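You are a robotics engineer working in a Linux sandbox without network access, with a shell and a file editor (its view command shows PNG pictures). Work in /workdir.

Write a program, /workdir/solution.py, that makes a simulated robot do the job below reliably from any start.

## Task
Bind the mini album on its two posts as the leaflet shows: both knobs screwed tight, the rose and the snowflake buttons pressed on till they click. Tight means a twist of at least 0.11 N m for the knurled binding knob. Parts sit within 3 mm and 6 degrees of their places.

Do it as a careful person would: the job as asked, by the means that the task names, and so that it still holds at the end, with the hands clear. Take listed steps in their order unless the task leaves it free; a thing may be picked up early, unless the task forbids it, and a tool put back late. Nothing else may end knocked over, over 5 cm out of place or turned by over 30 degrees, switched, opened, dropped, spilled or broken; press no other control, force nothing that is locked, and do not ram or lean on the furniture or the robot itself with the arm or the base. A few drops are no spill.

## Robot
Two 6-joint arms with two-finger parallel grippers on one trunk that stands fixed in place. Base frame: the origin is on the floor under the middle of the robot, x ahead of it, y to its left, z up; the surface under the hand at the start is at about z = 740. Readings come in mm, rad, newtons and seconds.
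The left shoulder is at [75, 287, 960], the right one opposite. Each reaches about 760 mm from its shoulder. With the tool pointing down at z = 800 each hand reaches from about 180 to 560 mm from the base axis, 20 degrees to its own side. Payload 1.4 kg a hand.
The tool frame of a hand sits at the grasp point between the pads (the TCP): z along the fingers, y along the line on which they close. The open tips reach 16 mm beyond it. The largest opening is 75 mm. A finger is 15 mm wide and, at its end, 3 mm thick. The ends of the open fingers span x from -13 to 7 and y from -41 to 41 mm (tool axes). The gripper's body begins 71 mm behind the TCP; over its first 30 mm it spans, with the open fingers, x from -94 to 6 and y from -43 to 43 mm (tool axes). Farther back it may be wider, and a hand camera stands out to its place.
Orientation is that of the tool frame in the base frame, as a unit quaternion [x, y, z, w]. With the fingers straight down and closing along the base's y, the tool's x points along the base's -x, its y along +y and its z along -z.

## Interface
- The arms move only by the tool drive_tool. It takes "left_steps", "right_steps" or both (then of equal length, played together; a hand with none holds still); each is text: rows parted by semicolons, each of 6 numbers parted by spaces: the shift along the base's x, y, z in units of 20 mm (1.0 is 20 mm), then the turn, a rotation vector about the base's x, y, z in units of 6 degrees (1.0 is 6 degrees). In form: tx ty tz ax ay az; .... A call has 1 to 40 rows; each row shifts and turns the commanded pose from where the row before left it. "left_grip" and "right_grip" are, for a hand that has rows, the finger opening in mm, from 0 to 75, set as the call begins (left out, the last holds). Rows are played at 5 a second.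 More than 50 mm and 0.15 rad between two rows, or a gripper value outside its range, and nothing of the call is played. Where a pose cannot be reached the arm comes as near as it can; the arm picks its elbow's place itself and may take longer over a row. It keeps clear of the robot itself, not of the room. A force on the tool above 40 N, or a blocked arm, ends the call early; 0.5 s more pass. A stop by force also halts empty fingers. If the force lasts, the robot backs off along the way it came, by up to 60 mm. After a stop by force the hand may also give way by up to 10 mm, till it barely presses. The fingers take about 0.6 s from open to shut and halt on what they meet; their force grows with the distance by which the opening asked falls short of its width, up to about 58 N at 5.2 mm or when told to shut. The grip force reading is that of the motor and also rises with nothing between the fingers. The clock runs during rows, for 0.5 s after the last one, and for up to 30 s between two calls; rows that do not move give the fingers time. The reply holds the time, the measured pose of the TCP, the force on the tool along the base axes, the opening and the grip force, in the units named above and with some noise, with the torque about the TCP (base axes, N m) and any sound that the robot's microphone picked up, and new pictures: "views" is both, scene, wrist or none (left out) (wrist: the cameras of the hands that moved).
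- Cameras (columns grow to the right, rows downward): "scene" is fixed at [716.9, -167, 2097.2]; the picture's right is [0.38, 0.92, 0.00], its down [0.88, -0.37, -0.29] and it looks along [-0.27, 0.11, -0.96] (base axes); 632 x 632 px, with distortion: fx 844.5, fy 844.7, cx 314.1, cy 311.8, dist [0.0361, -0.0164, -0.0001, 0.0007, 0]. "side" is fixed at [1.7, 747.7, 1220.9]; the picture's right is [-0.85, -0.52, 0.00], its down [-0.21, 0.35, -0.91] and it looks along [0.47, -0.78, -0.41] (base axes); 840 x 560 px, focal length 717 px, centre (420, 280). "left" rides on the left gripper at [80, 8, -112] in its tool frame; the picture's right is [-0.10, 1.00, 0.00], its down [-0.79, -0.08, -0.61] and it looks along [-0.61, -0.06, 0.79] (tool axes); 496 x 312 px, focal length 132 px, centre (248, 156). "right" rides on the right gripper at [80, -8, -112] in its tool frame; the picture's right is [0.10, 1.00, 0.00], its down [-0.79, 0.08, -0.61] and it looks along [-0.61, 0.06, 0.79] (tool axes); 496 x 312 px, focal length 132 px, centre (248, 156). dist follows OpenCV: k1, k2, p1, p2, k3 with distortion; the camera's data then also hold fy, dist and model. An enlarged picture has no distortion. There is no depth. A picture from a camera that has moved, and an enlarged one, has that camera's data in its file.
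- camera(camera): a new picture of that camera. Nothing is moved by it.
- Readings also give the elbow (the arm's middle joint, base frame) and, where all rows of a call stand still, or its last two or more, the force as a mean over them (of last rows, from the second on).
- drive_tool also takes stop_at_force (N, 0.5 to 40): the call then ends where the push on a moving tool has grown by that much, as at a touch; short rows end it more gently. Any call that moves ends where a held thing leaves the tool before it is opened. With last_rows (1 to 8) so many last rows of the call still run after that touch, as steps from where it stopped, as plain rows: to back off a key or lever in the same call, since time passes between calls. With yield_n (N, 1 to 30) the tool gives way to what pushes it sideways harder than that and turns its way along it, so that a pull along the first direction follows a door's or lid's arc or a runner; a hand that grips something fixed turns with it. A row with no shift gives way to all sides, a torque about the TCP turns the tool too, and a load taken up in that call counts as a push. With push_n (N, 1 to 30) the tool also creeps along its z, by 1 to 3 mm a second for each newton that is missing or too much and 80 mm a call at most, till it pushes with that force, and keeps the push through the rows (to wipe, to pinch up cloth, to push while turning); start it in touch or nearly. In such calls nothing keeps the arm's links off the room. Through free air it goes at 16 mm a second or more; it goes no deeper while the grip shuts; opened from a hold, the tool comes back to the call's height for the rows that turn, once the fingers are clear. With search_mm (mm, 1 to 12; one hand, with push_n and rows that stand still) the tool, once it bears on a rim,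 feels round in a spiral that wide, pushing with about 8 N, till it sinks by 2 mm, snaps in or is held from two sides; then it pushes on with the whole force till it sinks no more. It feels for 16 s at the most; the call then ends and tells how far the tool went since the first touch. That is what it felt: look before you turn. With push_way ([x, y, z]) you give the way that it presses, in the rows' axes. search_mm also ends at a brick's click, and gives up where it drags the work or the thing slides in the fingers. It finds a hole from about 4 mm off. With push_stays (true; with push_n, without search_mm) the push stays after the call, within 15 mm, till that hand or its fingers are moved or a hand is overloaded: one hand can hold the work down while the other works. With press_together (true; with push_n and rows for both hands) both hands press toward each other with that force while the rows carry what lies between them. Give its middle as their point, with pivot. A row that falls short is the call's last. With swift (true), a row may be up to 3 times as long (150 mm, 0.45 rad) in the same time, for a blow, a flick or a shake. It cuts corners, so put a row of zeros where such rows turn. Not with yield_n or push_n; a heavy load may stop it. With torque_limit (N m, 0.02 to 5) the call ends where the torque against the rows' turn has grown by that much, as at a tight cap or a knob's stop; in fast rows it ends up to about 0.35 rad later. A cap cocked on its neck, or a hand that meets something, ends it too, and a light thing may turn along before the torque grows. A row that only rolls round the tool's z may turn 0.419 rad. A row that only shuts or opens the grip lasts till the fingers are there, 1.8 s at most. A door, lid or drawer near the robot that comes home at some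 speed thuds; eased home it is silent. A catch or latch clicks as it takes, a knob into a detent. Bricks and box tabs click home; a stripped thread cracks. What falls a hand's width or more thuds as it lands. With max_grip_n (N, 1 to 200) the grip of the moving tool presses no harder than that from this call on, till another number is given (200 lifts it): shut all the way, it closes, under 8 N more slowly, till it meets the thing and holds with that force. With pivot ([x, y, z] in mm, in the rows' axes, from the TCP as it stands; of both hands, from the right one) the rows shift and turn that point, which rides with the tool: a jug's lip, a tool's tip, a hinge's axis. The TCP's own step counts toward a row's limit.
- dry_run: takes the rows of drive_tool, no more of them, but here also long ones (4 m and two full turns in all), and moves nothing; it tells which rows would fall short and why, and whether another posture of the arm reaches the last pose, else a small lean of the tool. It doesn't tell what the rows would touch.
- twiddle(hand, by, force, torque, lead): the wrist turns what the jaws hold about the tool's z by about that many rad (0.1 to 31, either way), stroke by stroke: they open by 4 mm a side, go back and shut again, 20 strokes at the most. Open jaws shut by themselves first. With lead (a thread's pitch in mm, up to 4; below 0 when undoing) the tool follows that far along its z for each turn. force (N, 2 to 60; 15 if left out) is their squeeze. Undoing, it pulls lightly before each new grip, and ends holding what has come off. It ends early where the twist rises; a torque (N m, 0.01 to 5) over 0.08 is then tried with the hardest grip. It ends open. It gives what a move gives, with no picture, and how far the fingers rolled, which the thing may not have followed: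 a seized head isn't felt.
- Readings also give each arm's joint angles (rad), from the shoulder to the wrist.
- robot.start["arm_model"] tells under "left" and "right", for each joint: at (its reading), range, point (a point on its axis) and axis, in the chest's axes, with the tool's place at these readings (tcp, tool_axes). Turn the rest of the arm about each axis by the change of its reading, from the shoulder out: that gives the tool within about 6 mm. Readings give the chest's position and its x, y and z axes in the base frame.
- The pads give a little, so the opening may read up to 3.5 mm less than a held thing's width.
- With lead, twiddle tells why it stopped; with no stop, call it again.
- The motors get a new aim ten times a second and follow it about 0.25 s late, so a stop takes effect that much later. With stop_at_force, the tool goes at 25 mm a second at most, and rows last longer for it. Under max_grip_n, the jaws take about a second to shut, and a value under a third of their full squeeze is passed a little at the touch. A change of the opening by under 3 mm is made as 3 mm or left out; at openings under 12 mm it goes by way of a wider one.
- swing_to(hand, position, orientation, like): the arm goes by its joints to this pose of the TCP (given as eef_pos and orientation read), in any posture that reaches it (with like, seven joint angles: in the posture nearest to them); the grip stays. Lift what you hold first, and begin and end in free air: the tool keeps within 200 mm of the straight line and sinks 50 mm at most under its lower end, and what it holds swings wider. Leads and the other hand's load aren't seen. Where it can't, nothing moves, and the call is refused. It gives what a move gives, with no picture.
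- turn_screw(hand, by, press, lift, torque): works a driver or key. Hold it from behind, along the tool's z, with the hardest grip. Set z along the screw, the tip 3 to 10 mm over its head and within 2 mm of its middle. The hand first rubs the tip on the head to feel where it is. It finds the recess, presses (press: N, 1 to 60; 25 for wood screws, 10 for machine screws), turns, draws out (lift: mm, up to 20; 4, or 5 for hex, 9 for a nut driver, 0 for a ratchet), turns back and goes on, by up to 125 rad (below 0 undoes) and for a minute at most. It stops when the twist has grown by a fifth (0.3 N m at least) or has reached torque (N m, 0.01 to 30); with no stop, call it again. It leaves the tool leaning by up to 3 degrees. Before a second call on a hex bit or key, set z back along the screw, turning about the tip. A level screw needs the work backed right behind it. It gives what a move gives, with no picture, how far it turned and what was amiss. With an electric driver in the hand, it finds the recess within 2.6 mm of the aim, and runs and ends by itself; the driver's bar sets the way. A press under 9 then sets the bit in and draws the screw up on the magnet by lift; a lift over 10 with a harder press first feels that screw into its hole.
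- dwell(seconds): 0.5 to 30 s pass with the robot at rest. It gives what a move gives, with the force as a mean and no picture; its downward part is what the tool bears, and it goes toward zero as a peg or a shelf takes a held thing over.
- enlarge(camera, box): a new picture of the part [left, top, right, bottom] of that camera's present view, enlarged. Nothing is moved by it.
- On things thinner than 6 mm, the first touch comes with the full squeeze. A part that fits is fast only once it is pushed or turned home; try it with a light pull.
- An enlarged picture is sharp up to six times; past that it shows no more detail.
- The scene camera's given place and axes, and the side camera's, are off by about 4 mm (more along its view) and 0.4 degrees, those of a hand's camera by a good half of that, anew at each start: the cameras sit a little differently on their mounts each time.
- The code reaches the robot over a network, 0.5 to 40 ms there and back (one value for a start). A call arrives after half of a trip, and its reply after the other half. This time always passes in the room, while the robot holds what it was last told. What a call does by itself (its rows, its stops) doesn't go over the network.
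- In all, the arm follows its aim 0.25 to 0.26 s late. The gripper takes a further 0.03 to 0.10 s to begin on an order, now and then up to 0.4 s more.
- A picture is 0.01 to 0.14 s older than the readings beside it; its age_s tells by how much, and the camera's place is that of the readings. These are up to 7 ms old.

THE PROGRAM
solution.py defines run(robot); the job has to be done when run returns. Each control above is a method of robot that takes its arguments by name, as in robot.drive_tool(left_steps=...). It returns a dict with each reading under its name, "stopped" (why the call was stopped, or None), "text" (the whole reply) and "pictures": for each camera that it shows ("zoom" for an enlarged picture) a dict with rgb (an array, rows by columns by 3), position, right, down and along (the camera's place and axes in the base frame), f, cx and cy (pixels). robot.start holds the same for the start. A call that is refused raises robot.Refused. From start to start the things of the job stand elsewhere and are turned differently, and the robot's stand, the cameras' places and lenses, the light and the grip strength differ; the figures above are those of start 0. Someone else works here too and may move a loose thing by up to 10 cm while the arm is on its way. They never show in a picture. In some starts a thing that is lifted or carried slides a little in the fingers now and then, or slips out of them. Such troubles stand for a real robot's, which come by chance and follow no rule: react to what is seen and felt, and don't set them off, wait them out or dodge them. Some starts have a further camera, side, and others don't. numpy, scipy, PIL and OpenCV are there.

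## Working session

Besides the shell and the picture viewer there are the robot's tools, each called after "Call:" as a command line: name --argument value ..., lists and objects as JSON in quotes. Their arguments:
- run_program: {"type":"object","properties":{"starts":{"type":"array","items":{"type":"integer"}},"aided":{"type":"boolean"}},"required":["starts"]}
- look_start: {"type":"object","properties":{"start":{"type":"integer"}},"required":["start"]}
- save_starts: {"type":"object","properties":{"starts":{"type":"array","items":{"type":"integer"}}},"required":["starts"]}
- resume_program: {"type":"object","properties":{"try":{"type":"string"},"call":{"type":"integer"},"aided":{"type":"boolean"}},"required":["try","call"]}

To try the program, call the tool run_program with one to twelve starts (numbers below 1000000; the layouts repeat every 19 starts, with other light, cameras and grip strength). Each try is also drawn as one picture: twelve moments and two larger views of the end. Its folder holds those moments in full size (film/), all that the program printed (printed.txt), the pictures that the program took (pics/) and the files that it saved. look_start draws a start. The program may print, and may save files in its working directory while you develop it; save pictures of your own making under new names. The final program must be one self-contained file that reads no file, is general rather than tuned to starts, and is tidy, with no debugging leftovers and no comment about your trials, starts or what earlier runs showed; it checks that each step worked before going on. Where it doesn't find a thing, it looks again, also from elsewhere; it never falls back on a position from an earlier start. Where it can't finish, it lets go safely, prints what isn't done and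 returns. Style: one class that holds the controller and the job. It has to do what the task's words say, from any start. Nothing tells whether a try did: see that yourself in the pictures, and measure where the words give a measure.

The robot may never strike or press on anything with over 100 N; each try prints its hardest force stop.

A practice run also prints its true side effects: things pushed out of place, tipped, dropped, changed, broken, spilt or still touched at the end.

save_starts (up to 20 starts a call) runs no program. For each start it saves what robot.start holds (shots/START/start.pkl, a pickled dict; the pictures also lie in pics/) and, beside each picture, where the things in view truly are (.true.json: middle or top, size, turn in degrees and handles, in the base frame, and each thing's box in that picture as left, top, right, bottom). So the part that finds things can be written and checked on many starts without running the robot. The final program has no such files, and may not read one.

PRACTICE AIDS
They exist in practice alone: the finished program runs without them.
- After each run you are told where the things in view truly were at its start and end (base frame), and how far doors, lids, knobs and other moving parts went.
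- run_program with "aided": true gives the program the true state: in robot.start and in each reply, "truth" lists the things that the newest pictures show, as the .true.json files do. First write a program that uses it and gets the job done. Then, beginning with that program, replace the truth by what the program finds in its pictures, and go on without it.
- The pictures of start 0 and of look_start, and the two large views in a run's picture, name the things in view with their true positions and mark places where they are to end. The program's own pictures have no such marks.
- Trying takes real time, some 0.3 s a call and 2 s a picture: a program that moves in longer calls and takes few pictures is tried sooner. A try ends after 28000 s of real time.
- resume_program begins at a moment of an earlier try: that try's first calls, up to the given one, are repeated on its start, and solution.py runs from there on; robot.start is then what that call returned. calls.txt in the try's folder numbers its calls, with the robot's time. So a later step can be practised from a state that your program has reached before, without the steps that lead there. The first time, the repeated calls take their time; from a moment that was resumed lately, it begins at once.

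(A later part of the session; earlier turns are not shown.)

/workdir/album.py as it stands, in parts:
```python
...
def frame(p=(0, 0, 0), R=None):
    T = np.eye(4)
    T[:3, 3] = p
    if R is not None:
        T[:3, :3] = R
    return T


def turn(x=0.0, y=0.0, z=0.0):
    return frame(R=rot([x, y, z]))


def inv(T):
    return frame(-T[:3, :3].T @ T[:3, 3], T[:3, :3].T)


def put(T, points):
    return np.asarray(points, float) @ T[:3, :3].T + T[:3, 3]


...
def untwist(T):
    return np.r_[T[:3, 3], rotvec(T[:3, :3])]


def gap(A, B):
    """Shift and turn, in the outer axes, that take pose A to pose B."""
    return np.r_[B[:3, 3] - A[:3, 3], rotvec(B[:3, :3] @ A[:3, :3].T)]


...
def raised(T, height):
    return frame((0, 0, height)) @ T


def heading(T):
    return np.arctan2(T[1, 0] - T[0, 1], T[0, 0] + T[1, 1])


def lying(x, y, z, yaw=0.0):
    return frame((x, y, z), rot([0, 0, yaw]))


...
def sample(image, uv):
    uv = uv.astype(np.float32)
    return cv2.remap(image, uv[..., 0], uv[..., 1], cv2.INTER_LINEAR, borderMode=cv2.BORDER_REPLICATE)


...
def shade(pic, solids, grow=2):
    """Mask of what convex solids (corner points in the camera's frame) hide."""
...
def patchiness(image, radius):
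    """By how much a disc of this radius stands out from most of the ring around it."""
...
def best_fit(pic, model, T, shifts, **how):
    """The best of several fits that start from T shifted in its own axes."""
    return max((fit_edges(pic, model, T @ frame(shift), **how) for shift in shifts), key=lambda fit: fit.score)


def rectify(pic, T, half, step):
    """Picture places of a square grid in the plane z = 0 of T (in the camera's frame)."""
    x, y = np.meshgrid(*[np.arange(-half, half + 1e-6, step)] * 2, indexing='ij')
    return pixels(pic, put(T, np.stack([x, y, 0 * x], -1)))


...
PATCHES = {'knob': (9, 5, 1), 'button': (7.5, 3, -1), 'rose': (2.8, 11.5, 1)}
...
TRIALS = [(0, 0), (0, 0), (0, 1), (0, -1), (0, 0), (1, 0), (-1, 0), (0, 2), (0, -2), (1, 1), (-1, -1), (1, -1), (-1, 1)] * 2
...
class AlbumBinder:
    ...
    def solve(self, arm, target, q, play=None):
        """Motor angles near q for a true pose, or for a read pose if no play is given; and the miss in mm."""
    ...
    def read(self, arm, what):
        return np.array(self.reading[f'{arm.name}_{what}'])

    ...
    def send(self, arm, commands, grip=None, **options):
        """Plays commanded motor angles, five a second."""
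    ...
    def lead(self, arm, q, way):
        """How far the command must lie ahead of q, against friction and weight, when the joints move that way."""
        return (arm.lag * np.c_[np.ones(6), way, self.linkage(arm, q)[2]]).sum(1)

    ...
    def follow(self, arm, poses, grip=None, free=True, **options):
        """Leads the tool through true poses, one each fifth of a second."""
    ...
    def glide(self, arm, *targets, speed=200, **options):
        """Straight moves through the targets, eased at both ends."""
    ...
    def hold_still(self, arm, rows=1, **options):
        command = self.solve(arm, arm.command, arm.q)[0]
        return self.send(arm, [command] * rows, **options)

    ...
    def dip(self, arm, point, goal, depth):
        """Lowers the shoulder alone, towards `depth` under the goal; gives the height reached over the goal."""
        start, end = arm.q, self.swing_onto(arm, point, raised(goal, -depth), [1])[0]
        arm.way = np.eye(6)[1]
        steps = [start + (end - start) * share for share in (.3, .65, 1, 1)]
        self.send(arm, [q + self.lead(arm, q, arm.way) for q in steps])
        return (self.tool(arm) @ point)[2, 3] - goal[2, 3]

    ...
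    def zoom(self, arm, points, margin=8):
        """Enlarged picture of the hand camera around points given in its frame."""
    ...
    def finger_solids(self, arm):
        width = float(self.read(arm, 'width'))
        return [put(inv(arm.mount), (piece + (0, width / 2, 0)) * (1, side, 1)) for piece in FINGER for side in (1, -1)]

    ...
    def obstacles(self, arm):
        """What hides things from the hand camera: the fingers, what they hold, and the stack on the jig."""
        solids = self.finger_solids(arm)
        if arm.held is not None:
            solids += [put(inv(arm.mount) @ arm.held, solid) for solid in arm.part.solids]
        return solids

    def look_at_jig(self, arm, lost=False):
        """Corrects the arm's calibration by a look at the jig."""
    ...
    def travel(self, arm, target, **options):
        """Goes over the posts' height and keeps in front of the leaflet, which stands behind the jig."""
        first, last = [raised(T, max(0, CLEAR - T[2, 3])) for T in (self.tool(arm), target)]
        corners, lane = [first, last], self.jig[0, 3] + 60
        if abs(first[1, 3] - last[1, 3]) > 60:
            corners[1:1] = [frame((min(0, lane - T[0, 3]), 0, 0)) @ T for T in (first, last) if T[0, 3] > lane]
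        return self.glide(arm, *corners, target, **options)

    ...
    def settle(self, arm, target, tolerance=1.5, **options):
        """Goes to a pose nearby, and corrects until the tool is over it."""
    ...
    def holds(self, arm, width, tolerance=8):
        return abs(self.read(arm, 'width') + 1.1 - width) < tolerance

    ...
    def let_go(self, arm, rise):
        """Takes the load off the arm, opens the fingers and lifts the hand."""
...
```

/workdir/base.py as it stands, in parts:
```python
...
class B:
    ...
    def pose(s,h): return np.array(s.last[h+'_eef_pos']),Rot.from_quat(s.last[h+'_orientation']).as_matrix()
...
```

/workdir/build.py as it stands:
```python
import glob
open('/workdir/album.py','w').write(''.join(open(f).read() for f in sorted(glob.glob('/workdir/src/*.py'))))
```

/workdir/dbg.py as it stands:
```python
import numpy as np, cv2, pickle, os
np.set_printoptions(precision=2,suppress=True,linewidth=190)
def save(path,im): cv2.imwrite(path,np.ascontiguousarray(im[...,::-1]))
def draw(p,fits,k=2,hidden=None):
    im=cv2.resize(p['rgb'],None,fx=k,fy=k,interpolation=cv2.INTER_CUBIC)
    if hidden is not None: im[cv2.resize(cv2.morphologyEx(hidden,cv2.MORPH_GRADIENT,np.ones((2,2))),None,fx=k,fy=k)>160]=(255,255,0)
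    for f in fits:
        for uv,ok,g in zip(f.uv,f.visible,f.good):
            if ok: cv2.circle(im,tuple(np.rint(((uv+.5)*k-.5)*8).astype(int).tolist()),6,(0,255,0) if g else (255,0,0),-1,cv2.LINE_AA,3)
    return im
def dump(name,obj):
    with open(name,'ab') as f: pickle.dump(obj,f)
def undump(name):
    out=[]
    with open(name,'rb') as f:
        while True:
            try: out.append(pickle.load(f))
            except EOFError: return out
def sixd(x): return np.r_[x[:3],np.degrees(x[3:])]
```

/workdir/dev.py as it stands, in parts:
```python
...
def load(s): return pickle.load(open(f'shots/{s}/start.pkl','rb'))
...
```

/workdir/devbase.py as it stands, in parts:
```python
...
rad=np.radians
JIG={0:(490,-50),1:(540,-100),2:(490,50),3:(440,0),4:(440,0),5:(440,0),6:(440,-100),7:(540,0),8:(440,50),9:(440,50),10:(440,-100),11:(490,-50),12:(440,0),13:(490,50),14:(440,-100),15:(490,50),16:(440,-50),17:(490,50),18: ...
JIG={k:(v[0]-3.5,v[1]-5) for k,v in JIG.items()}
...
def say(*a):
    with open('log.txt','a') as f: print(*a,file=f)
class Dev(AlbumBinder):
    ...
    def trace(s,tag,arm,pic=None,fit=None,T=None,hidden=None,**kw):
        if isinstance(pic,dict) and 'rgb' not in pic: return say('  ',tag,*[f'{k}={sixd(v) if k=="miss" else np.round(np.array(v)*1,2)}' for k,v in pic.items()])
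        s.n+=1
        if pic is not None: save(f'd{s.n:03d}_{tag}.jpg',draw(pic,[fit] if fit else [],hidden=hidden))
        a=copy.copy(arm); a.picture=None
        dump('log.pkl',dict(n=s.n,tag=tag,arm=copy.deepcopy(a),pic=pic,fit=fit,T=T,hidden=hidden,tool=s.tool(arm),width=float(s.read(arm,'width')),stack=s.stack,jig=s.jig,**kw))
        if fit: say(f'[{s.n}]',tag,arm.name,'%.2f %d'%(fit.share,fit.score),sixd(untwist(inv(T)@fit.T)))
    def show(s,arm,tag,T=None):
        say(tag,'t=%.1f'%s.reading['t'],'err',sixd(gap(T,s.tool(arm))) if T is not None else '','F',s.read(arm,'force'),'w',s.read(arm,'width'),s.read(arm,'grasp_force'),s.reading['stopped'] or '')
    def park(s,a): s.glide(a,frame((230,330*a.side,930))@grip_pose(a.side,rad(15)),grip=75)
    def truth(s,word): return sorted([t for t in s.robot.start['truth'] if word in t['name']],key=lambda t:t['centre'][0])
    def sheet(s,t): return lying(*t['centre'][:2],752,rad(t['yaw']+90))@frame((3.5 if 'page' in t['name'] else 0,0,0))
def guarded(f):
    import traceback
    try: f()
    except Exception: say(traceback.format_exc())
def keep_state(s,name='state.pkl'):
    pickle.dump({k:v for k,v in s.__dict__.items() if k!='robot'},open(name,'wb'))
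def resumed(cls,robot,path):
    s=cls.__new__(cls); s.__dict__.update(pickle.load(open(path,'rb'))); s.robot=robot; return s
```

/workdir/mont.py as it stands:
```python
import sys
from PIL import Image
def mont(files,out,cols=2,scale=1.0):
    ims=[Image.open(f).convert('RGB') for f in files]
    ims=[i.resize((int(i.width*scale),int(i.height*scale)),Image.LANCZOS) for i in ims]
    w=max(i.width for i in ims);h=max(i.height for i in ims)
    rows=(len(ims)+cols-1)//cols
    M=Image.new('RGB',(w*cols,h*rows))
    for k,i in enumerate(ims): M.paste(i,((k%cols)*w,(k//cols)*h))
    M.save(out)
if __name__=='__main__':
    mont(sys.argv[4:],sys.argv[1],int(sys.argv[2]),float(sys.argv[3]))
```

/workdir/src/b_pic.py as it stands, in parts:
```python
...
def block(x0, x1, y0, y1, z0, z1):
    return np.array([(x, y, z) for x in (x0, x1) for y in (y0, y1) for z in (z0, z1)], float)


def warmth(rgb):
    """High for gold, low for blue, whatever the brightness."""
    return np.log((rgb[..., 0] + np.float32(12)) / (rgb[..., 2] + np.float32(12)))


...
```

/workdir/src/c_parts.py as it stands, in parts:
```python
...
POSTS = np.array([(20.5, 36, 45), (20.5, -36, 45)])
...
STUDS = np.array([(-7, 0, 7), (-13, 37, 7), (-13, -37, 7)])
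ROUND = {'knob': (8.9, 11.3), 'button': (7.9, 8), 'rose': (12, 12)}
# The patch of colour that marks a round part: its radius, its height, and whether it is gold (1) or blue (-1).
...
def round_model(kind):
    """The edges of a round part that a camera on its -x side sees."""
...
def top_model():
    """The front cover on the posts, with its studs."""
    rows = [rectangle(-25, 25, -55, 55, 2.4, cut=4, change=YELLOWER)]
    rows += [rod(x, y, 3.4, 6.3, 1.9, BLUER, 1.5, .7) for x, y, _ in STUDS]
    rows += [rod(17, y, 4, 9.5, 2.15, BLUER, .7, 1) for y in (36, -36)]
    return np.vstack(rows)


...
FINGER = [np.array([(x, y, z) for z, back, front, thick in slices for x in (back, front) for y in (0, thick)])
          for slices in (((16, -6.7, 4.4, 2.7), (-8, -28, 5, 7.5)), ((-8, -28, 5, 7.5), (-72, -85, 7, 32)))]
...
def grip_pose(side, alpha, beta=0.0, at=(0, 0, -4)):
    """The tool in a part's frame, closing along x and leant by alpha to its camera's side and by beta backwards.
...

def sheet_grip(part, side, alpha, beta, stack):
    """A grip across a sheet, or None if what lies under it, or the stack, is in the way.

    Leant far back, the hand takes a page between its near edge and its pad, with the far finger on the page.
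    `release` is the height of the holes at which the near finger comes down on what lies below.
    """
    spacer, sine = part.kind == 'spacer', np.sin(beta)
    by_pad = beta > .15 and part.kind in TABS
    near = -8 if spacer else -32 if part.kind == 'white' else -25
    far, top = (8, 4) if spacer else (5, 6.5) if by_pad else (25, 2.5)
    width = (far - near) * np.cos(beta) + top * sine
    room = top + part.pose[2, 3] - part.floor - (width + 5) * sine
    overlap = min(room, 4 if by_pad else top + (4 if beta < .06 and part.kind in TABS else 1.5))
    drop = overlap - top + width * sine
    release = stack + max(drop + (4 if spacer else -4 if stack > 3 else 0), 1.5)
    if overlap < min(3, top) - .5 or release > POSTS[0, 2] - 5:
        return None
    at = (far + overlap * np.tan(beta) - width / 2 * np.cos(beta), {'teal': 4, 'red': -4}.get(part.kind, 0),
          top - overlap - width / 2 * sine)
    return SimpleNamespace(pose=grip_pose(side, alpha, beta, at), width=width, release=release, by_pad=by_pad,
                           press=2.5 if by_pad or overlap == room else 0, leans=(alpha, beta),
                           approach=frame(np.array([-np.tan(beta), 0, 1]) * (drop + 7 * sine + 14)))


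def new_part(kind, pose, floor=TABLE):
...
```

View /workdir/tmp/m.jpg

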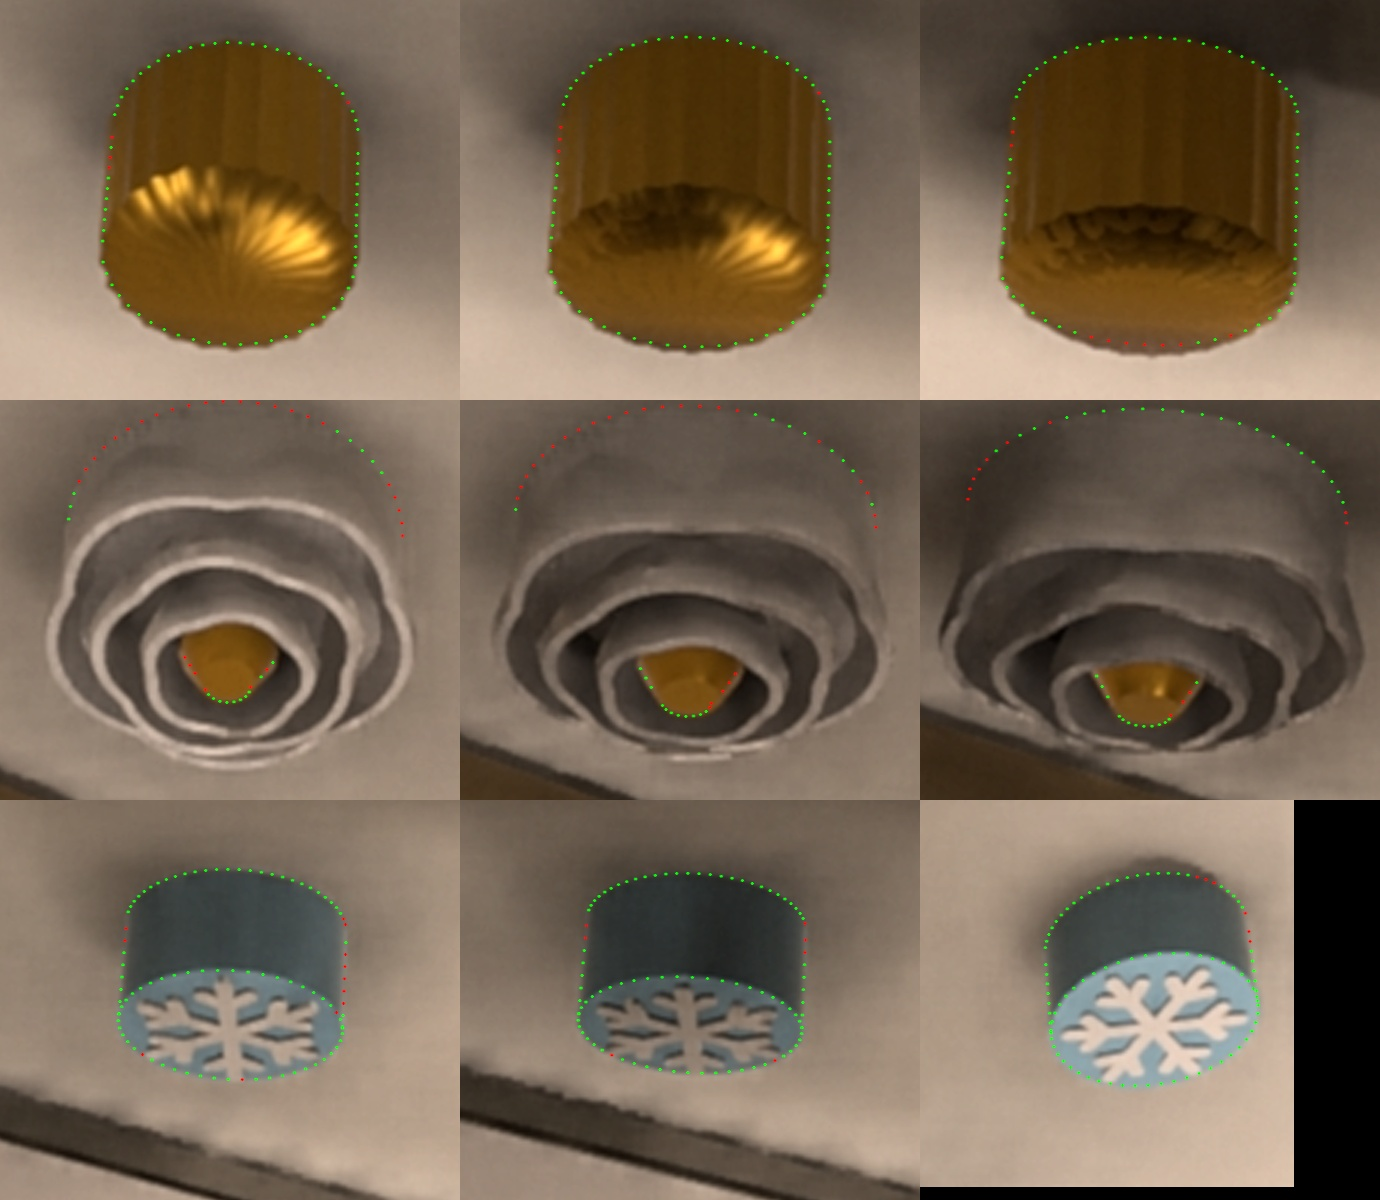

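```bash
cd /workdir; sed -i "s/'knob': (8.9, 11.3)/'knob': (9, 11.3)/" src/c_parts.py; python - <<'E'
p='/workdir/src/c_parts.py'; s=open(p).read()
s=s.replace('''def sheet_grip(part''','''def round_grip(side, alpha):
    """The tool in the frame of a round part, with the fingertips level with its foot and the camera on its -x side."""
    return turn(z=side * np.pi / 2) @ grip_pose(side, alpha, at=(0, 0, 0))


def sheet_grip(part''')
open(p,'w').write(s)
p='/workdir/src/b_pic.py'; s=open(p).read()
s=s.replace('''def warmth(''','''def distance(points, T, box):
    """How far points are outside a box (its corners, in the frame T); below zero inside."""
    local = put(inv(T), points)
    beyond = np.maximum(box.min(0) - local, local - box.max(0))
    return np.linalg.norm(np.maximum(beyond, 0), axis=1) + np.minimum(beyond.max(1), 0)


def warmth(''')
open(p,'w').write(s)
E
cat > src/f_round.py <<'E'

    # ------------------------------------------------------------ knobs, buttons and rose

    def surroundings(self, skip):
        """Boxes around the jig, the album, the racks and the round parts."""
        boxes = [(self.jig, block(-50, 50, -80, 80, -12, 3)), (self.jig, block(-29, 31, -57, 57, 0, self.stack))]
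        boxes += [(self.jig, block(x - 3, x + 3, y - 3, y + 3, 0, z)) for x, y, z in POSTS]
        for place in self.vacant:
            x, y = (23, 42) if place.kind == 'spacer' else (43, 38)
            boxes.append((place.pose, block(-x, x, -y, y, -12, 0)))
        return boxes + [(part.pose, part.solids[0]) for part in self.rounds if part is not skip]

    def crowding(self, arm, tool, width, boxes):
        """A cost for coming near these boxes with the hand or its camera, and for what blocks the camera's view."""
        pieces = [(1 - share) * piece[:4] + share * piece[4:] for piece in FINGER for share in (0, .5, 1)]
        finger = np.vstack(pieces) + (0, width / 2, 0)
        camera, aim = (tool @ arm.mount)[:3, 3], put(tool, (0, 0, 10))
        points = np.vstack([put(tool, np.vstack([finger, finger * (1, -1, 1)])), camera, np.linspace(camera, aim, 20)])
        gaps = np.min([distance(points, *box) for box in boxes], 0)
        hand, lens, sight = gaps[:-21].min(), gaps[-21] - 20, gaps[-20:]
        leaflet = distance(points[:-20], self.jig @ frame((140, 0, -12)) @ turn(y=.3), block(0, 90, -210, 210, 0, 300))
        return (max(0, 7 - hand) ** 2 / 2 + max(0, 15 - lens) ** 2 / 6 + 3 * (sight < 1).sum()
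                + np.clip(15 - leaflet, 0, 30).mean() + max(0, abs(camera[1]) - max(390, abs(aim[1]))) / 5)

    def facing(self, arm, place, psi):
        """The place, turned so that its x leads away from the shoulder but for the angle psi."""
        x, y, _ = place[:3, 3] - arm.points[0]
        return lying(*place[:3, 3], np.arctan2(y, x) + psi)

    def best_facing(self, arm, part, place, alpha, bend, opening):
        """The cost and the angle of the best side from which to take or put a round part."""
        boxes, best = self.surroundings(part), (np.inf, 0)
        for psi in np.radians(sorted(range(-90, 91, 15), key=abs)):
            if psi ** 2 < best[0]:
                tool = self.facing(arm, place, psi) @ round_grip(arm.side, alpha)
                cost = psi ** 2 + self.crowding(arm, tool, 2 * ROUND[part.kind][0] + opening, boxes)
                elbow = self.elbow(arm, tool, raised(tool, 30)) if cost < best[0] else 0
                if elbow > .45:
                    best = min(best, (cost + 50 * max(0, bend - elbow) ** 2, psi))
        return best

    def plan_carry(self, part, start, end, bend):
        """The arm, its lean and its angles for carrying a round part upright between two places."""
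        best = SimpleNamespace(cost=np.inf)
        for alpha, arm in product(np.radians([20, 25, 15, 30, 35, 40, 45, 50]), (self.right, self.left)):
            cost = ((alpha - .35) / .17) ** 2
            if cost < best.cost:
                taking = self.best_facing(arm, part, start, alpha, .8, 16)
                if cost + taking[0] < best.cost:
                    putting = self.best_facing(arm, part, end, alpha, bend, 8)
                    plan = SimpleNamespace(cost=cost + taking[0] + putting[0], arm=arm, alpha=alpha, psi=taking[1],
                                           end=self.facing(arm, end, putting[1]))
                    best = min(best, plan, key=lambda plan: plan.cost)
        return best

    def free_spot(self, part):
        """The roomiest place on the table in front of the jig."""
        spots = np.array([put(self.jig, (x, y, -12)) for x in range(-150, -89, 15) for y in range(-150, 91, 15)])
        room = np.min([distance(spots, *box) for box in self.surroundings(part)], 0)
        return frame(spots[np.argmax(np.minimum(room, 45) - np.abs(spots[:, 1]) / 20)])
E
python build.py; cat > tmp/p1.py <<'E'
import sys,time; sys.path.insert(0,'/workdir')
from devbase import *
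from dev import load,truth
for s in range(19):
    r=SimpleNamespace(start=load(s)); a=Dev(r); r.start['truth']=truth(s); a.jig=lying(*JIG[s],752); a.stack=36.4
    a.vacant=[new_part('spacer' if 'spacer' in t['name'] else 'red',a.sheet(t)) for t in r.start['truth'] if t['name'].split()[-1] in('page','strip','cover')]
    a.rounds=[new_part(k,lying(*t['centre'][:2],740)) for k in ('knob','rose','button') for t in a.truth(k)]
    seats=[a.jig@frame(p) for p in POSTS]+[a.jig@frame((3.5,0,34))@frame(p)@frame((0,0,-4)) for p in STUDS]
    out=[];t0=time.time()
    for part,seat in zip(a.rounds,seats):
        p=a.plan_carry(part,part.pose,seat,1.15); spot=a.free_spot(part)
        f=lambda p:'%s%d/%d=%.0f'%(p.arm.name[0],np.degrees(p.alpha)+.5,round(np.degrees(p.psi)),p.cost) if p.cost<1e9 else 'none'
        txt=part.kind[0]+' '+f(p)
        if p.cost>4: txt+=' ['+f(a.plan_carry(part,part.pose,spot,.8))+' '+f(a.plan_carry(part,spot,seat,1.15))+']'
        out.append(txt); part.pose=seat if part.kind!='knob' else raised(seat,-8.6)
    print(s,JIG[s],' | '.join(out),'%.0fs'%(time.time()-t0))
E
python tmp/p1.py
```

```text
0 (486.5, -55) k r25/0=0 | k r20/0=0 | r r20/0=20 [r20/0=0 r20/0=20] | b r20/0=20 [r20/0=0 r20/0=20] | b r35/30=28 [r35/30=8 r20/0=20] 25s
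1 (536.5, -105) k r25/0=1 | k r35/15=2 | r r20/0=20 [r20/0=0 r20/0=20] | b r20/0=21 [r20/0=0 r20/0=21] | b r20/0=20 [r20/0=0 r20/0=20] 43s
2 (486.5, 45) k l20/0=0 | k r25/0=0 | r l25/0=21 [r20/0=0 l20/0=20] | b r30/0=22 [r20/0=0 l20/0=20] | b r30/30=22 [r30/30=2 l20/0=20] 36s
3 (436.5, -5) k l20/0=0 | k r20/0=0 | r r20/0=20 [r20/0=0 r20/0=20] | b r20/0=20 [r20/0=0 r20/0=20] | b r25/-15=21 [r25/-15=0 r20/0=20] 14s
4 (436.5, -5) k l20/0=0 | k l25/0=0 | r r20/0=20 [r20/0=0 r20/0=20] | b r20/0=20 [r20/0=0 r20/0=20] | b r20/0=20 [r20/0=0 r20/0=20] 20s
5 (436.5, -5) k r20/0=0 | k l25/15=0 | r r20/0=20 [r20/0=0 r20/0=20] | b r20/0=20 [r20/0=0 r20/0=20] | b r35/-15=29 [r35/-15=8 r20/0=20] 20s
6 (436.5, -105) k r20/0=0 | k r20/-15=0 | r r20/0=20 [r20/0=0 r20/0=20] | b r20/0=20 [r20/0=0 r20/0=20] | b r20/0=20 [r20/0=0 r20/0=20] 21s
7 (536.5, -5) k l30/0=1 | k r30/0=1 | r r30/0=22 [r20/0=0 r30/0=22] | b r30/0=22 [r20/0=0 l25/0=21] | b r25/0=21 [r20/0=0 r25/0=21] 27s
8 (436.5, 45) k r30/0=1 | k r35/-15=13 [r35/-15=13 r20/0=0] | r r20/0=20 [r20/0=0 r20/0=20] | b l20/0=20 [r20/0=0 l20/0=20] | b r20/0=20 [r20/0=0 r20/0=20] 36s
9 (436.5, 45) k l20/0=0 | k r20/0=0 | r r20/0=20 [r20/0=0 r20/0=20] | b r25/0=21 [r20/0=0 l20/0=20] | b r20/0=20 [r20/0=0 r20/0=20] 15s
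10 (436.5, -105) k r20/0=0 | k r25/0=0 | r r20/0=20 [r20/0=0 r20/0=20] | b r20/0=20 [r20/0=0 r20/0=20] | b r20/0=20 [r20/0=0 r20/0=20] 20s
11 (486.5, -55) k r25/0=0 | k r20/0=0 | r r20/0=20 [r20/0=0 r20/0=20] | b r20/0=20 [r20/0=0 r20/0=20] | b r20/0=20 [r20/0=0 r20/0=20] 25s
12 (436.5, -5) k r20/0=0 | k r20/0=0 | r r20/0=20 [r20/0=0 r20/0=20] | b r20/0=20 [r20/0=0 r20/0=20] | b r20/0=20 [r20/0=0 r20/0=20] 11s
13 (486.5, 45) k l20/0=0 | k r25/0=0 | r r30/0=22 [r30/0=1 l20/0=20] | b l20/0=20 [r20/0=0 l20/0=20] | b l20/0=20 [r20/0=0 l20/0=20] 25s
14 (436.5, -105) k r20/0=0 | k r30/0=3 | r r20/0=20 [r20/0=0 r20/0=20] | b r20/0=20 [r20/0=0 r20/0=20] | b r20/0=20 [r20/0=0 r20/0=20] 32s
15 (486.5, 45) k l20/0=0 | k l25/0=0 | r l20/0=20 [r20/0=0 l20/0=20] | b l20/0=20 [r20/0=0 l20/0=20] | b r20/0=21 [r20/0=0 l20/0=20] 19s
16 (436.5, -55) k r20/0=0 | k r20/-15=0 | r r20/0=20 [r20/0=0 r20/0=20] | b r20/0=20 [r20/0=0 r20/0=20] | b r20/0=20 [r20/0=0 r20/0=20] 17s
17 (486.5, 45) k l20/0=0 | k r25/0=0 | r l20/0=20 [r20/0=0 l20/0=20] | b l20/0=20 [r20/0=0 l20/0=20] | b r30/0=22 [r30/0=1 l20/0=20] 29s
18 (436.5, -5) k r20/0=0 | k r35/30=8 [r35/30=8 r20/0=0] | r r20/0=20 [r20/0=0 r20/0=20] | b r20/0=20 [r20/0=0 r20/0=20] | b l20/0=20 [l20/0=0 r20/0=20] 28s
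```

```bash
cd /workdir; cat >> src/f_round.py <<'E'

    def look_at_round(self, arm, part, span, doubt):
        """Finds a round part within `span` of where it is thought to stand, at a height known to `doubt`."""
        radius, height, sign = PATCHES[part.kind]
        T = inv(self.camera(arm)) @ part.pose
        pic = self.zoom(arm, put(T, block(-span - 14, span + 14, -span - 14, span + 14, 0, 14)), 2)
        hidden = shade(pic, self.finger_solids(arm))
        uv = rectify(pic, T @ frame((0, 0, height)), span, .5)
        score = sample(patchiness(sign * warmth(pic['rgb']), radius * pic['f'] / T[2, 3]) * (hidden == 0), uv)
        start = T @ frame((*np.array(np.unravel_index(score.argmax(), score.shape)) / 2 - span, 0))
        fit = best_fit(pic, round_model(part.kind), start, [(x, 0, 0) for x in (-4, -2, 0, 2, 4)], hidden=hidden,
                       prior=np.diag([1e-3, 1e-3, doubt ** -2] + [1e7] * 3))
        self.trace(part.kind, arm, pic, fit, T, hidden)
        seen = fit.share > .6 or part.kind == 'rose' and fit.share > .2 and score.max() > .4
        if seen:
            part.pose = lying(*(self.camera(arm) @ fit.T)[:2, 3], part.pose[2, 3], heading(part.pose))
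        return seen

    def look_at_carried(self, arm):
        """Finds where the held round part sits between the fingers, at the height at which it was gripped."""
        T = inv(arm.mount) @ arm.held
        pic = self.zoom(arm, put(T, arm.part.solids[0]), 4)
        hidden = shade(pic, self.finger_solids(arm))
        fit = best_fit(pic, round_model(arm.part.kind), T, [(x, 0, 0) for x in (0, -1.5, 1.5, -3, 3)], hidden=hidden,
                       mean=T, prior=np.diag([1e-3, .1, 30, 1e5, 1e5, 1e7]), reaches=(5, 3, 2, 2))
        self.trace('carried', arm, pic, fit, T, hidden)
        if fit.share > .5:
            arm.held = arm.mount @ fit.T
        return fit.share > .5

    def look_at_cover(self, arm):
        """Finds the front cover, which has some play on the posts."""
        T = inv(self.camera(arm)) @ self.cover
        pic = self.zoom(arm, put(T, block(-25, 25, -55, 55, 0, 10)), 4)
        fitted = [put(inv(self.camera(arm)) @ part.pose, part.solids[0]) for part in self.rounds if part is not arm.part]
        hidden = shade(pic, self.obstacles(arm) + fitted)
        fit = best_fit(pic, top_model(), T, [(0, 0, 0), (1.5, 0, 0), (-1.5, 0, 0), (0, 1.5, 0), (0, -1.5, 0)],
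                       hidden=hidden, prior=np.diag([.01, .01, 10, 1e5, 1e5, 100]), reaches=(5, 3, 2, 2))
        self.trace('cover', arm, pic, fit, T, hidden)
        if fit.share > .6:
            self.cover = self.camera(arm) @ fit.T
        return fit.share > .6

    def touch_table(self, arm, target):
        """Lowers the fingertips onto the table, and takes its height as a measure of the arm."""
        for depth in (5, 10, 15):
            self.glide(arm, raised(target, -depth), speed=50, free=False)
            above = (self.tool(arm) - target)[2, 3]
            self.trace('touch', arm, dict(miss=gap(target, self.tool(arm))))
            if above > 3 - depth:
                return above
        return above

    def take_round(self, plan, part):
        arm, grip, width = plan.arm, round_grip(plan.arm.side, plan.alpha), 2 * ROUND[part.kind][0]
        part.pose = self.facing(arm, part.pose, plan.psi)
        self.travel(arm, raised(part.pose, 45) @ grip, grip=width + 16)
        if not self.look_at_round(arm, part, 22, 1.5):
            return False
        self.settle(arm, raised(part.pose, 20) @ grip, 3)
        if not self.look_at_round(arm, part, 8, 1.5):
            return False
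        for _ in range(3):
            self.settle(arm, raised(part.pose, 7) @ grip, 2)
            above = self.touch_table(arm, part.pose @ grip)
            touched = new_part(part.kind, raised(part.pose, above))
            if above > 6 or not self.look_at_round(arm, touched, 8, .3):
                break
            part.pose = raised(touched.pose, -above)
            held = inv(self.tool(arm)) @ touched.pose
            miss = (grip @ held)[:3, 3]
            self.trace('at', arm, dict(miss=np.r_[miss, 0, 0, 0]))
            if abs(miss[0]) < 2.2 and abs(miss[1]) < 4:
                self.hold_still(arm, 3, grip=0, max_grip_n=30)
                self.trace('shut', arm, dict(w=self.read(arm, 'width')))
                if not self.holds(arm, width, 2.5):
                    break
                arm.part, arm.held = part, frame((0, -held[1, 3], 0)) @ held
                self.glide(arm, raised(self.tool(arm), 25), speed=100)
                self.look_at_carried(arm)
                return True
        self.let_go(arm, 35)
        return False
E
python build.py; cat > solution.py <<'E'
import sys; sys.path.insert(0,'/workdir')
from devbase import *
class X(Dev):
    def shot(s,a,tag,pts,m=4):
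        pic=s.zoom(a,put(inv(s.camera(a)),pts),m); s.trace(tag,a,pic)
    def job(s):
        s.rounds=[new_part(t['name'].split()[-1],lying(*t['centre'][:2],740)) for t in s.small]
        s.cover=s.jig@frame((3.5,0,34))
        knob=[p for p in s.rounds if p.kind=='knob'][0]
        tip=frame((17,-36,11))
        plan=s.plan_carry(knob,knob.pose,s.cover@tip,1.15); a=plan.arm; say(plan.cost,plan.alpha,a.name)
        assert s.take_round(plan,knob)
        def goal(sh=(0,0)): return lying(*(s.cover@tip)[:2,3]+sh,s.jig[2,3]+45,heading(plan.end))
        s.travel(a,raised(goal(),16)@inv(a.held))
        s.look_at_jig(a) or s.look_at_jig(a,True)
        for shift in TRIALS[:6]:
            s.glide(a,raised(goal(),7)@inv(a.held),speed=60)
            s.look_at_carried(a); s.look_at_jig(a); s.look_at_cover(a); say('cover',sixd(untwist(inv(s.jig)@s.cover)),'held',sixd(untwist(round_grip(a.side,plan.alpha)@a.held)))
            g=goal(shift); miss=s.aim(a,a.held,g); z=s.dip(a,a.held,g,7)
            s.trace('dip',a,dict(miss=miss,at=(s.tool(a)@a.held-g)[:2,3],z=z)); s.shot(a,'dip',put(g,block(-14,14,-14,14,-10,14))); say(s.reading['text'].split('\n')[-1])
            if z<-1.5: break
        s.plan=plan; s.g=g; keep_state(s)
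def run(robot): guarded(resumed(X,robot,'/workdir/runs/016_start0/state.pkl').job)
E
```

```text
(no output)
```

Call:
resume_program --try "016_start0" --call 372

```text
start 0: the program ran to its end; ended at 656 s after 32 calls; force stops 0; side effects: alb knob0 is still touched; picture: runs/019_start0/film.png
truly, at the start (base frame, mm): purple album page middle [407.0, 263.0, 755.0], turned -84.0 degrees; spacer strip middle [403.0, -206.0, 754.0], turned -110.0 degrees; teal album page middle [500.0, 128.0, 755.0], turned -89.0 degrees; spacer strip middle [446.0, -223.0, 754.0], turned -113.0 degrees; white album page middle [328.0, 116.0, 755.0], turned -85.0 degrees; spacer strip middle [489.0, -240.0, 754.0], turned -111.0 degrees; red album page middle [493.0, 270.0, 755.0], turned -87.0 degrees; spacer strip middle [532.0, -256.0, 754.0], turned -109.0 degrees; green album page middle [322.0, 256.0, 755.0], turned -83.0 degrees; spacer strip middle [574.0, -273.0, 754.0], turned -112.0 degrees; album front cover middle [417.0, 122.0, 756.0], turned -88.0 degrees; knurled binding knob middle [327.0, -149.0, 747.0], turned -83.0 degrees; knurled binding knob middle [343.0, -311.0, 747.0], turned -51.0 degrees; paper rose middle [405.0, -123.0, 747.0], turned -93.0 degrees; snowflake button middle [616.0, -42.0, 744.0], turned -57.0 degrees; snowflake button middle [399.0, -69.0, 744.0], turned -17.0 degrees
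truly, at the end (base frame, mm): purple album page middle [486.0, -55.0, 758.0], turned -90.0 degrees; spacer strip middle [506.0, -54.0, 784.0], turned -90.0 degrees; teal album page middle [486.0, -54.0, 764.0], turned -90.0 degrees; spacer strip middle [506.0, -54.0, 778.0], turned -90.0 degrees; white album page middle [486.0, -54.0, 771.0], turned -90.0 degrees; spacer strip middle [506.0, -54.0, 772.0], turned -90.0 degrees; red album page middle [486.0, -54.0, 777.0], turned -90.0 degrees; spacer strip middle [506.0, -54.0, 765.0], turned -90.0 degrees; green album page middle [486.0, -55.0, 783.0], turned -90.0 degrees; album front cover middle [489.0, -54.0, 790.0], turned -90.0 degrees; knurled binding knob middle [506.0, -90.0, 800.0], turned -86.0 degrees; knurled binding knob middle [343.0, -311.0, 747.0], turned -51.0 degrees; paper rose middle [405.0, -123.0, 747.0], turned -93.0 degrees; snowflake button middle [616.0, -42.0, 744.0], turned -57.0 degrees; snowflake button middle [399.0, -69.0, 744.0], turned -17.0 degrees; album back cover middle [486.0, -54.0, 774.0], turned -90.0 degrees
```

```bash
cd /workdir; cat runs/019_start0/log.txt; tail -2 runs/019_start0/calls.txt; python mont.py tmp/m.jpg 4 0.5 $(ls runs/019_start0/d*.jpg | head -20)
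```

```text
3.0194999214497045e-05 0.3490658503988659 right
[92] knob right 1.00 18 [ 2.51 -0.69  0.01 -0.   -0.    0.  ]
[93] knob right 0.99 17 [-0.47 -0.05  0.64 -0.   -0.    0.  ]
   touch miss=[-1.02 -0.94 -0.39 -0.29  0.52  0.05]
[94] knob right 0.73 13 [ 0.36  0.17  0.02  0.   -0.    0.  ]
   at miss=[1.89 0.48 0.08 0.   0.   0.  ]
   shut w=16.7
[95] carried right 0.76 6 [-0.41  0.01  0.   -0.   -0.    0.  ]
[96] jig right 0.71 55 [ 1.28 -0.4  -0.26 -0.18 -0.23 -0.1 ]
[97] carried right 0.42 4 [-0.13  0.06  0.    0.   -0.   -0.  ]
[98] jig right 0.86 62 [-0.61 -0.34  0.68  0.03 -1.7  -0.27]
[99] cover right 0.88 73 [ 0.24  0.82 -0.15 -0.05 -0.02  0.05]
cover [ 3.74  0.82 33.85 -0.05 -0.02  0.05] held [ 1.48  0.01  0.08 -0.   -0.6  -0.05]
   aim miss=[ 0.52  1.93 -0.   -0.   -0.78  0.25] above=5.86 off=[ 0.91 -0.66 -0.03  4.23 -1.05 -0.06] moving=[0 0 0 1 1 0]
   aim miss=[ 1.2  -0.17 -0.   -0.49 -0.95  0.02] above=6.26 off=[ 0.21 -1.09  0.39 -1.7  -3.95  0.2 ] moving=[0 0 0 1 1 0]
   aim miss=[ 0.06 -0.89 -0.   -0.63 -0.69  0.01] above=6.83 off=[ 1.77  0.1   3.02 -3.71  5.73  0.11] moving=[0 0 0 0 1 0]
   aim miss=[-0.86  0.68 -0.   -0.18 -0.35  0.2 ] above=6.06 off=[ 0.32  0.38  0.75 -5.69  2.02  0.45] moving=[0 0 0 1 1 0]
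   aim miss=[-1.17 -0.32 -0.   -0.42 -0.27  0.14] above=5.83 off=[ 0.44 -0.47 -0.24 -2.72 -1.58 -0.73] moving=[0 0 0 1 0 0]
   dip miss=[-0.59 -0.43 -0.   -0.4  -0.38  0.06] at=[0.75 1.02] z=-0.17
chest axes: [[1.0, 0.0, 0.0001], [0.0, 1.0, 0.0], [-0.0001, 0.0, 1.0]]
[101] carried right 0.41 5 [-0.32 -0.12  0.   -0.   -0.   -0.  ]
[102] jig right 0.68 55 [ 0.63  0.08  0.26 -0.02 -0.1   0.01]
[103] cover right 0.91 71 [-0.03  0.16  0.09  0.03 -0.07  0.12]
cover [ 3.7   0.98 33.93 -0.02 -0.1   0.17] held [ 1.48  0.01  0.08 -0.   -0.6  -0.05]
   aim miss=[ 1.18  0.53 -0.    0.07 -0.44 -0.02] above=3.76 off=[-0.74  1.69  1.28  2.51 -1.06  1.78] moving=[0 0 0 1 0 0]
   aim miss=[ 0.75  0.53 -0.   -0.04 -0.36  0.09] above=2.86 off=[ 0.59 -2.09  1.07  2.19  0.53  0.03] moving=[0 1 0 1 0 0]
   aim miss=[ 0.72  0.3  -0.   -0.04 -0.3   0.07] above=6.24 off=[-0.16 -0.96  1.03 -0.55 -0.53 -0.  ] moving=[0 0 0 1 0 0]
   dip miss=[ 0.12  0.01 -0.   -0.14 -0.16  0.06] at=[-1.04 -0.74] z=-3.35
chest axes: [[1.0, 0.0, 0.0], [0.0, 1.0, 0.0], [0.0, 0.0, 1.0]]
403 655.7 s drive_tool
404 655.7 s enlarge
```

View /workdir/tmp/m.jpg

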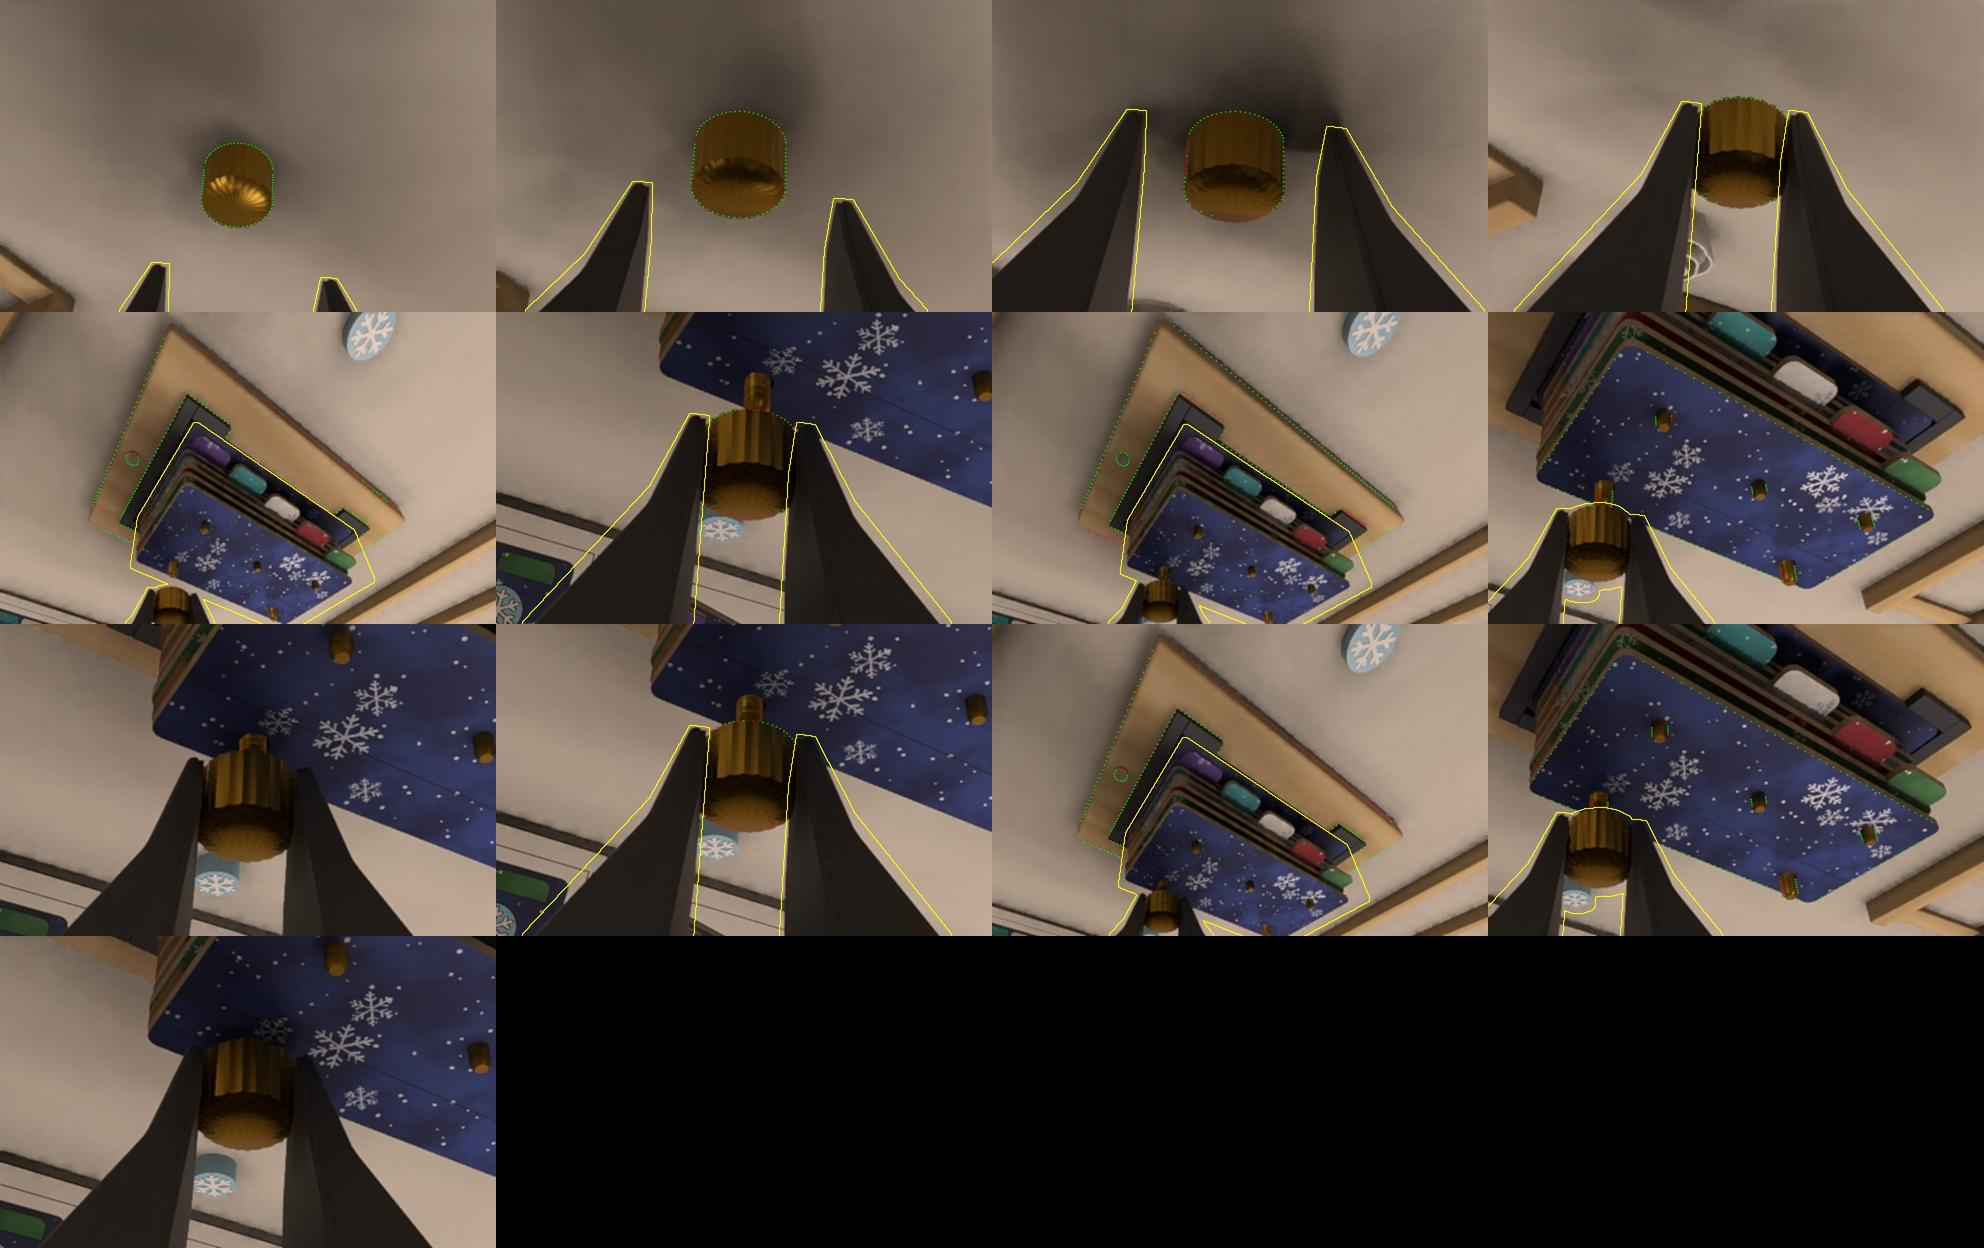

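```bash
cd /workdir; cat > solution.py <<'E'
import sys; sys.path.insert(0,'/workdir')
from devbase import *
class X(Dev):
    def shot(s,a,tag,pts,m=4):
        pic=s.zoom(a,put(inv(s.camera(a)),pts),m); s.trace(tag,a,pic)
    def job(s):
        a=s.plan.arm; G=round_grip(a.side,s.plan.alpha); knob=a.part; c=s.g[:2,3]; h0=heading(s.g)
        say([round(s.elbow(a,lying(*c,795,h0+rad(d))@G),2) for d in range(-90,91,15)])
        def at(z,d): return lying(*c,z,h0+rad(d))@G
        def sweep(z,d0,d1,**kw):
            n=int(abs(d1-d0)/5)+2
            return s.follow(a,[at(z,d0+(d1-d0)*(t*t*(3-2*t))) for t in np.arange(1,n+1)/n],**kw)
        def rep(tag,T):
            e=gap(T@inv(G),s.tool(a)@inv(G)); lag=s.solve(a,a.command,a.q)[0]-a.q-s.lead(a,a.q,a.way)
            say(tag,'t=%.1f'%s.reading['t'],'err',sixd(e),'lag',lag*1e3,'F',s.read(a,'force'),'M',s.read(a,'moment'),'w',s.read(a,'width'),s.read(a,'grasp_force'),[l for l in s.reading['text'].split('\n') if 'sound' in l or 'stop' in l])
        z=793.5
        sweep(z-4,0,-45,free=False); rep('first',at(z,-45))
        for i in range(14):
            a.way=np.zeros(6); s.send(a,[a.q+s.lead(a,a.q,a.way)]*2); s.hold_still(a,2,grip=30); a.held=a.part=None
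            sweep(z+2,-45,45); rep('back',at(z+2,45))
            knob.pose=lying(*c,z,h0+rad(45))
            T=inv(s.camera(a))@knob.pose; pic=s.zoom(a,put(T,block(-16,16,-16,16,-6,14)),2); hid=shade(pic,s.finger_solids(a))
            fit=best_fit(pic,round_model('knob'),T,[(0,0,d) for d in (-3,-1.5,0,1.5)],hidden=hid,prior=np.diag([3,1e-3,1e-3]+[1e7]*3)); s.trace('knob',a,pic,fit,T,hid)
            s.hold_still(a,2,grip=0,max_grip_n=20); rep('shut',at(z+2,45))
            sweep(z-1,45,-45,free=False); rep('turned',at(z+2,-45))
        keep_state(s)
def run(robot): guarded(resumed(X,robot,'/workdir/runs/019_start0/state.pkl').job)
E
```

```text
(no output)
```

Call:
resume_program --try "019_start0" --call 404

```text
start 0: the program ran to its end; ended at 854 s after 85 calls; force stops 0; side effects: alb knob0 is still touched; picture: runs/020_start0/film.png
truly, at the start (base frame, mm): purple album page middle [407.0, 263.0, 755.0], turned -84.0 degrees; spacer strip middle [403.0, -206.0, 754.0], turned -110.0 degrees; teal album page middle [500.0, 128.0, 755.0], turned -89.0 degrees; spacer strip middle [446.0, -223.0, 754.0], turned -113.0 degrees; white album page middle [328.0, 116.0, 755.0], turned -85.0 degrees; spacer strip middle [489.0, -240.0, 754.0], turned -111.0 degrees; red album page middle [493.0, 270.0, 755.0], turned -87.0 degrees; spacer strip middle [532.0, -256.0, 754.0], turned -109.0 degrees; green album page middle [322.0, 256.0, 755.0], turned -83.0 degrees; spacer strip middle [574.0, -273.0, 754.0], turned -112.0 degrees; album front cover middle [417.0, 122.0, 756.0], turned -88.0 degrees; knurled binding knob middle [327.0, -149.0, 747.0], turned -83.0 degrees; knurled binding knob middle [343.0, -311.0, 747.0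], turned -51.0 degrees; paper rose middle [405.0, -123.0, 747.0], turned -93.0 degrees; snowflake button middle [616.0, -42.0, 744.0], turned -57.0 degrees; snowflake button middle [399.0, -69.0, 744.0], turned -17.0 degrees
truly, at the end (base frame, mm): purple album page middle [487.0, -55.0, 758.0], turned -90.0 degrees; spacer strip middle [507.0, -55.0, 785.0], turned -91.0 degrees; teal album page middle [486.0, -55.0, 765.0], turned -90.0 degrees; spacer strip middle [508.0, -54.0, 778.0], turned -91.0 degrees; white album page middle [486.0, -54.0, 771.0], turned -91.0 degrees; spacer strip middle [507.0, -54.0, 772.0], turned -91.0 degrees; red album page middle [486.0, -54.0, 777.0], turned -91.0 degrees; spacer strip middle [507.0, -55.0, 766.0], turned -90.0 degrees; green album page middle [486.0, -55.0, 784.0], turned -91.0 degrees; album front cover middle [490.0, -54.0, 790.0], turned -90.0 degrees; knurled binding knob middle [507.0, -91.0, 798.0], turned 54.0 degrees; knurled binding knob middle [343.0, -311.0, 747.0], turned -51.0 degrees; paper rose middle [405.0, -123.0, 747.0], turned -93.0 degrees; snowflake button middle [616.0, -42.0, 744.0], turned -57.0 degrees; snowflake button middle [399.0, -69.0, 744.0], turned -17.0 degrees; album back cover middle [487.0, -55.0, 775.0], turned -90.0 degrees
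```

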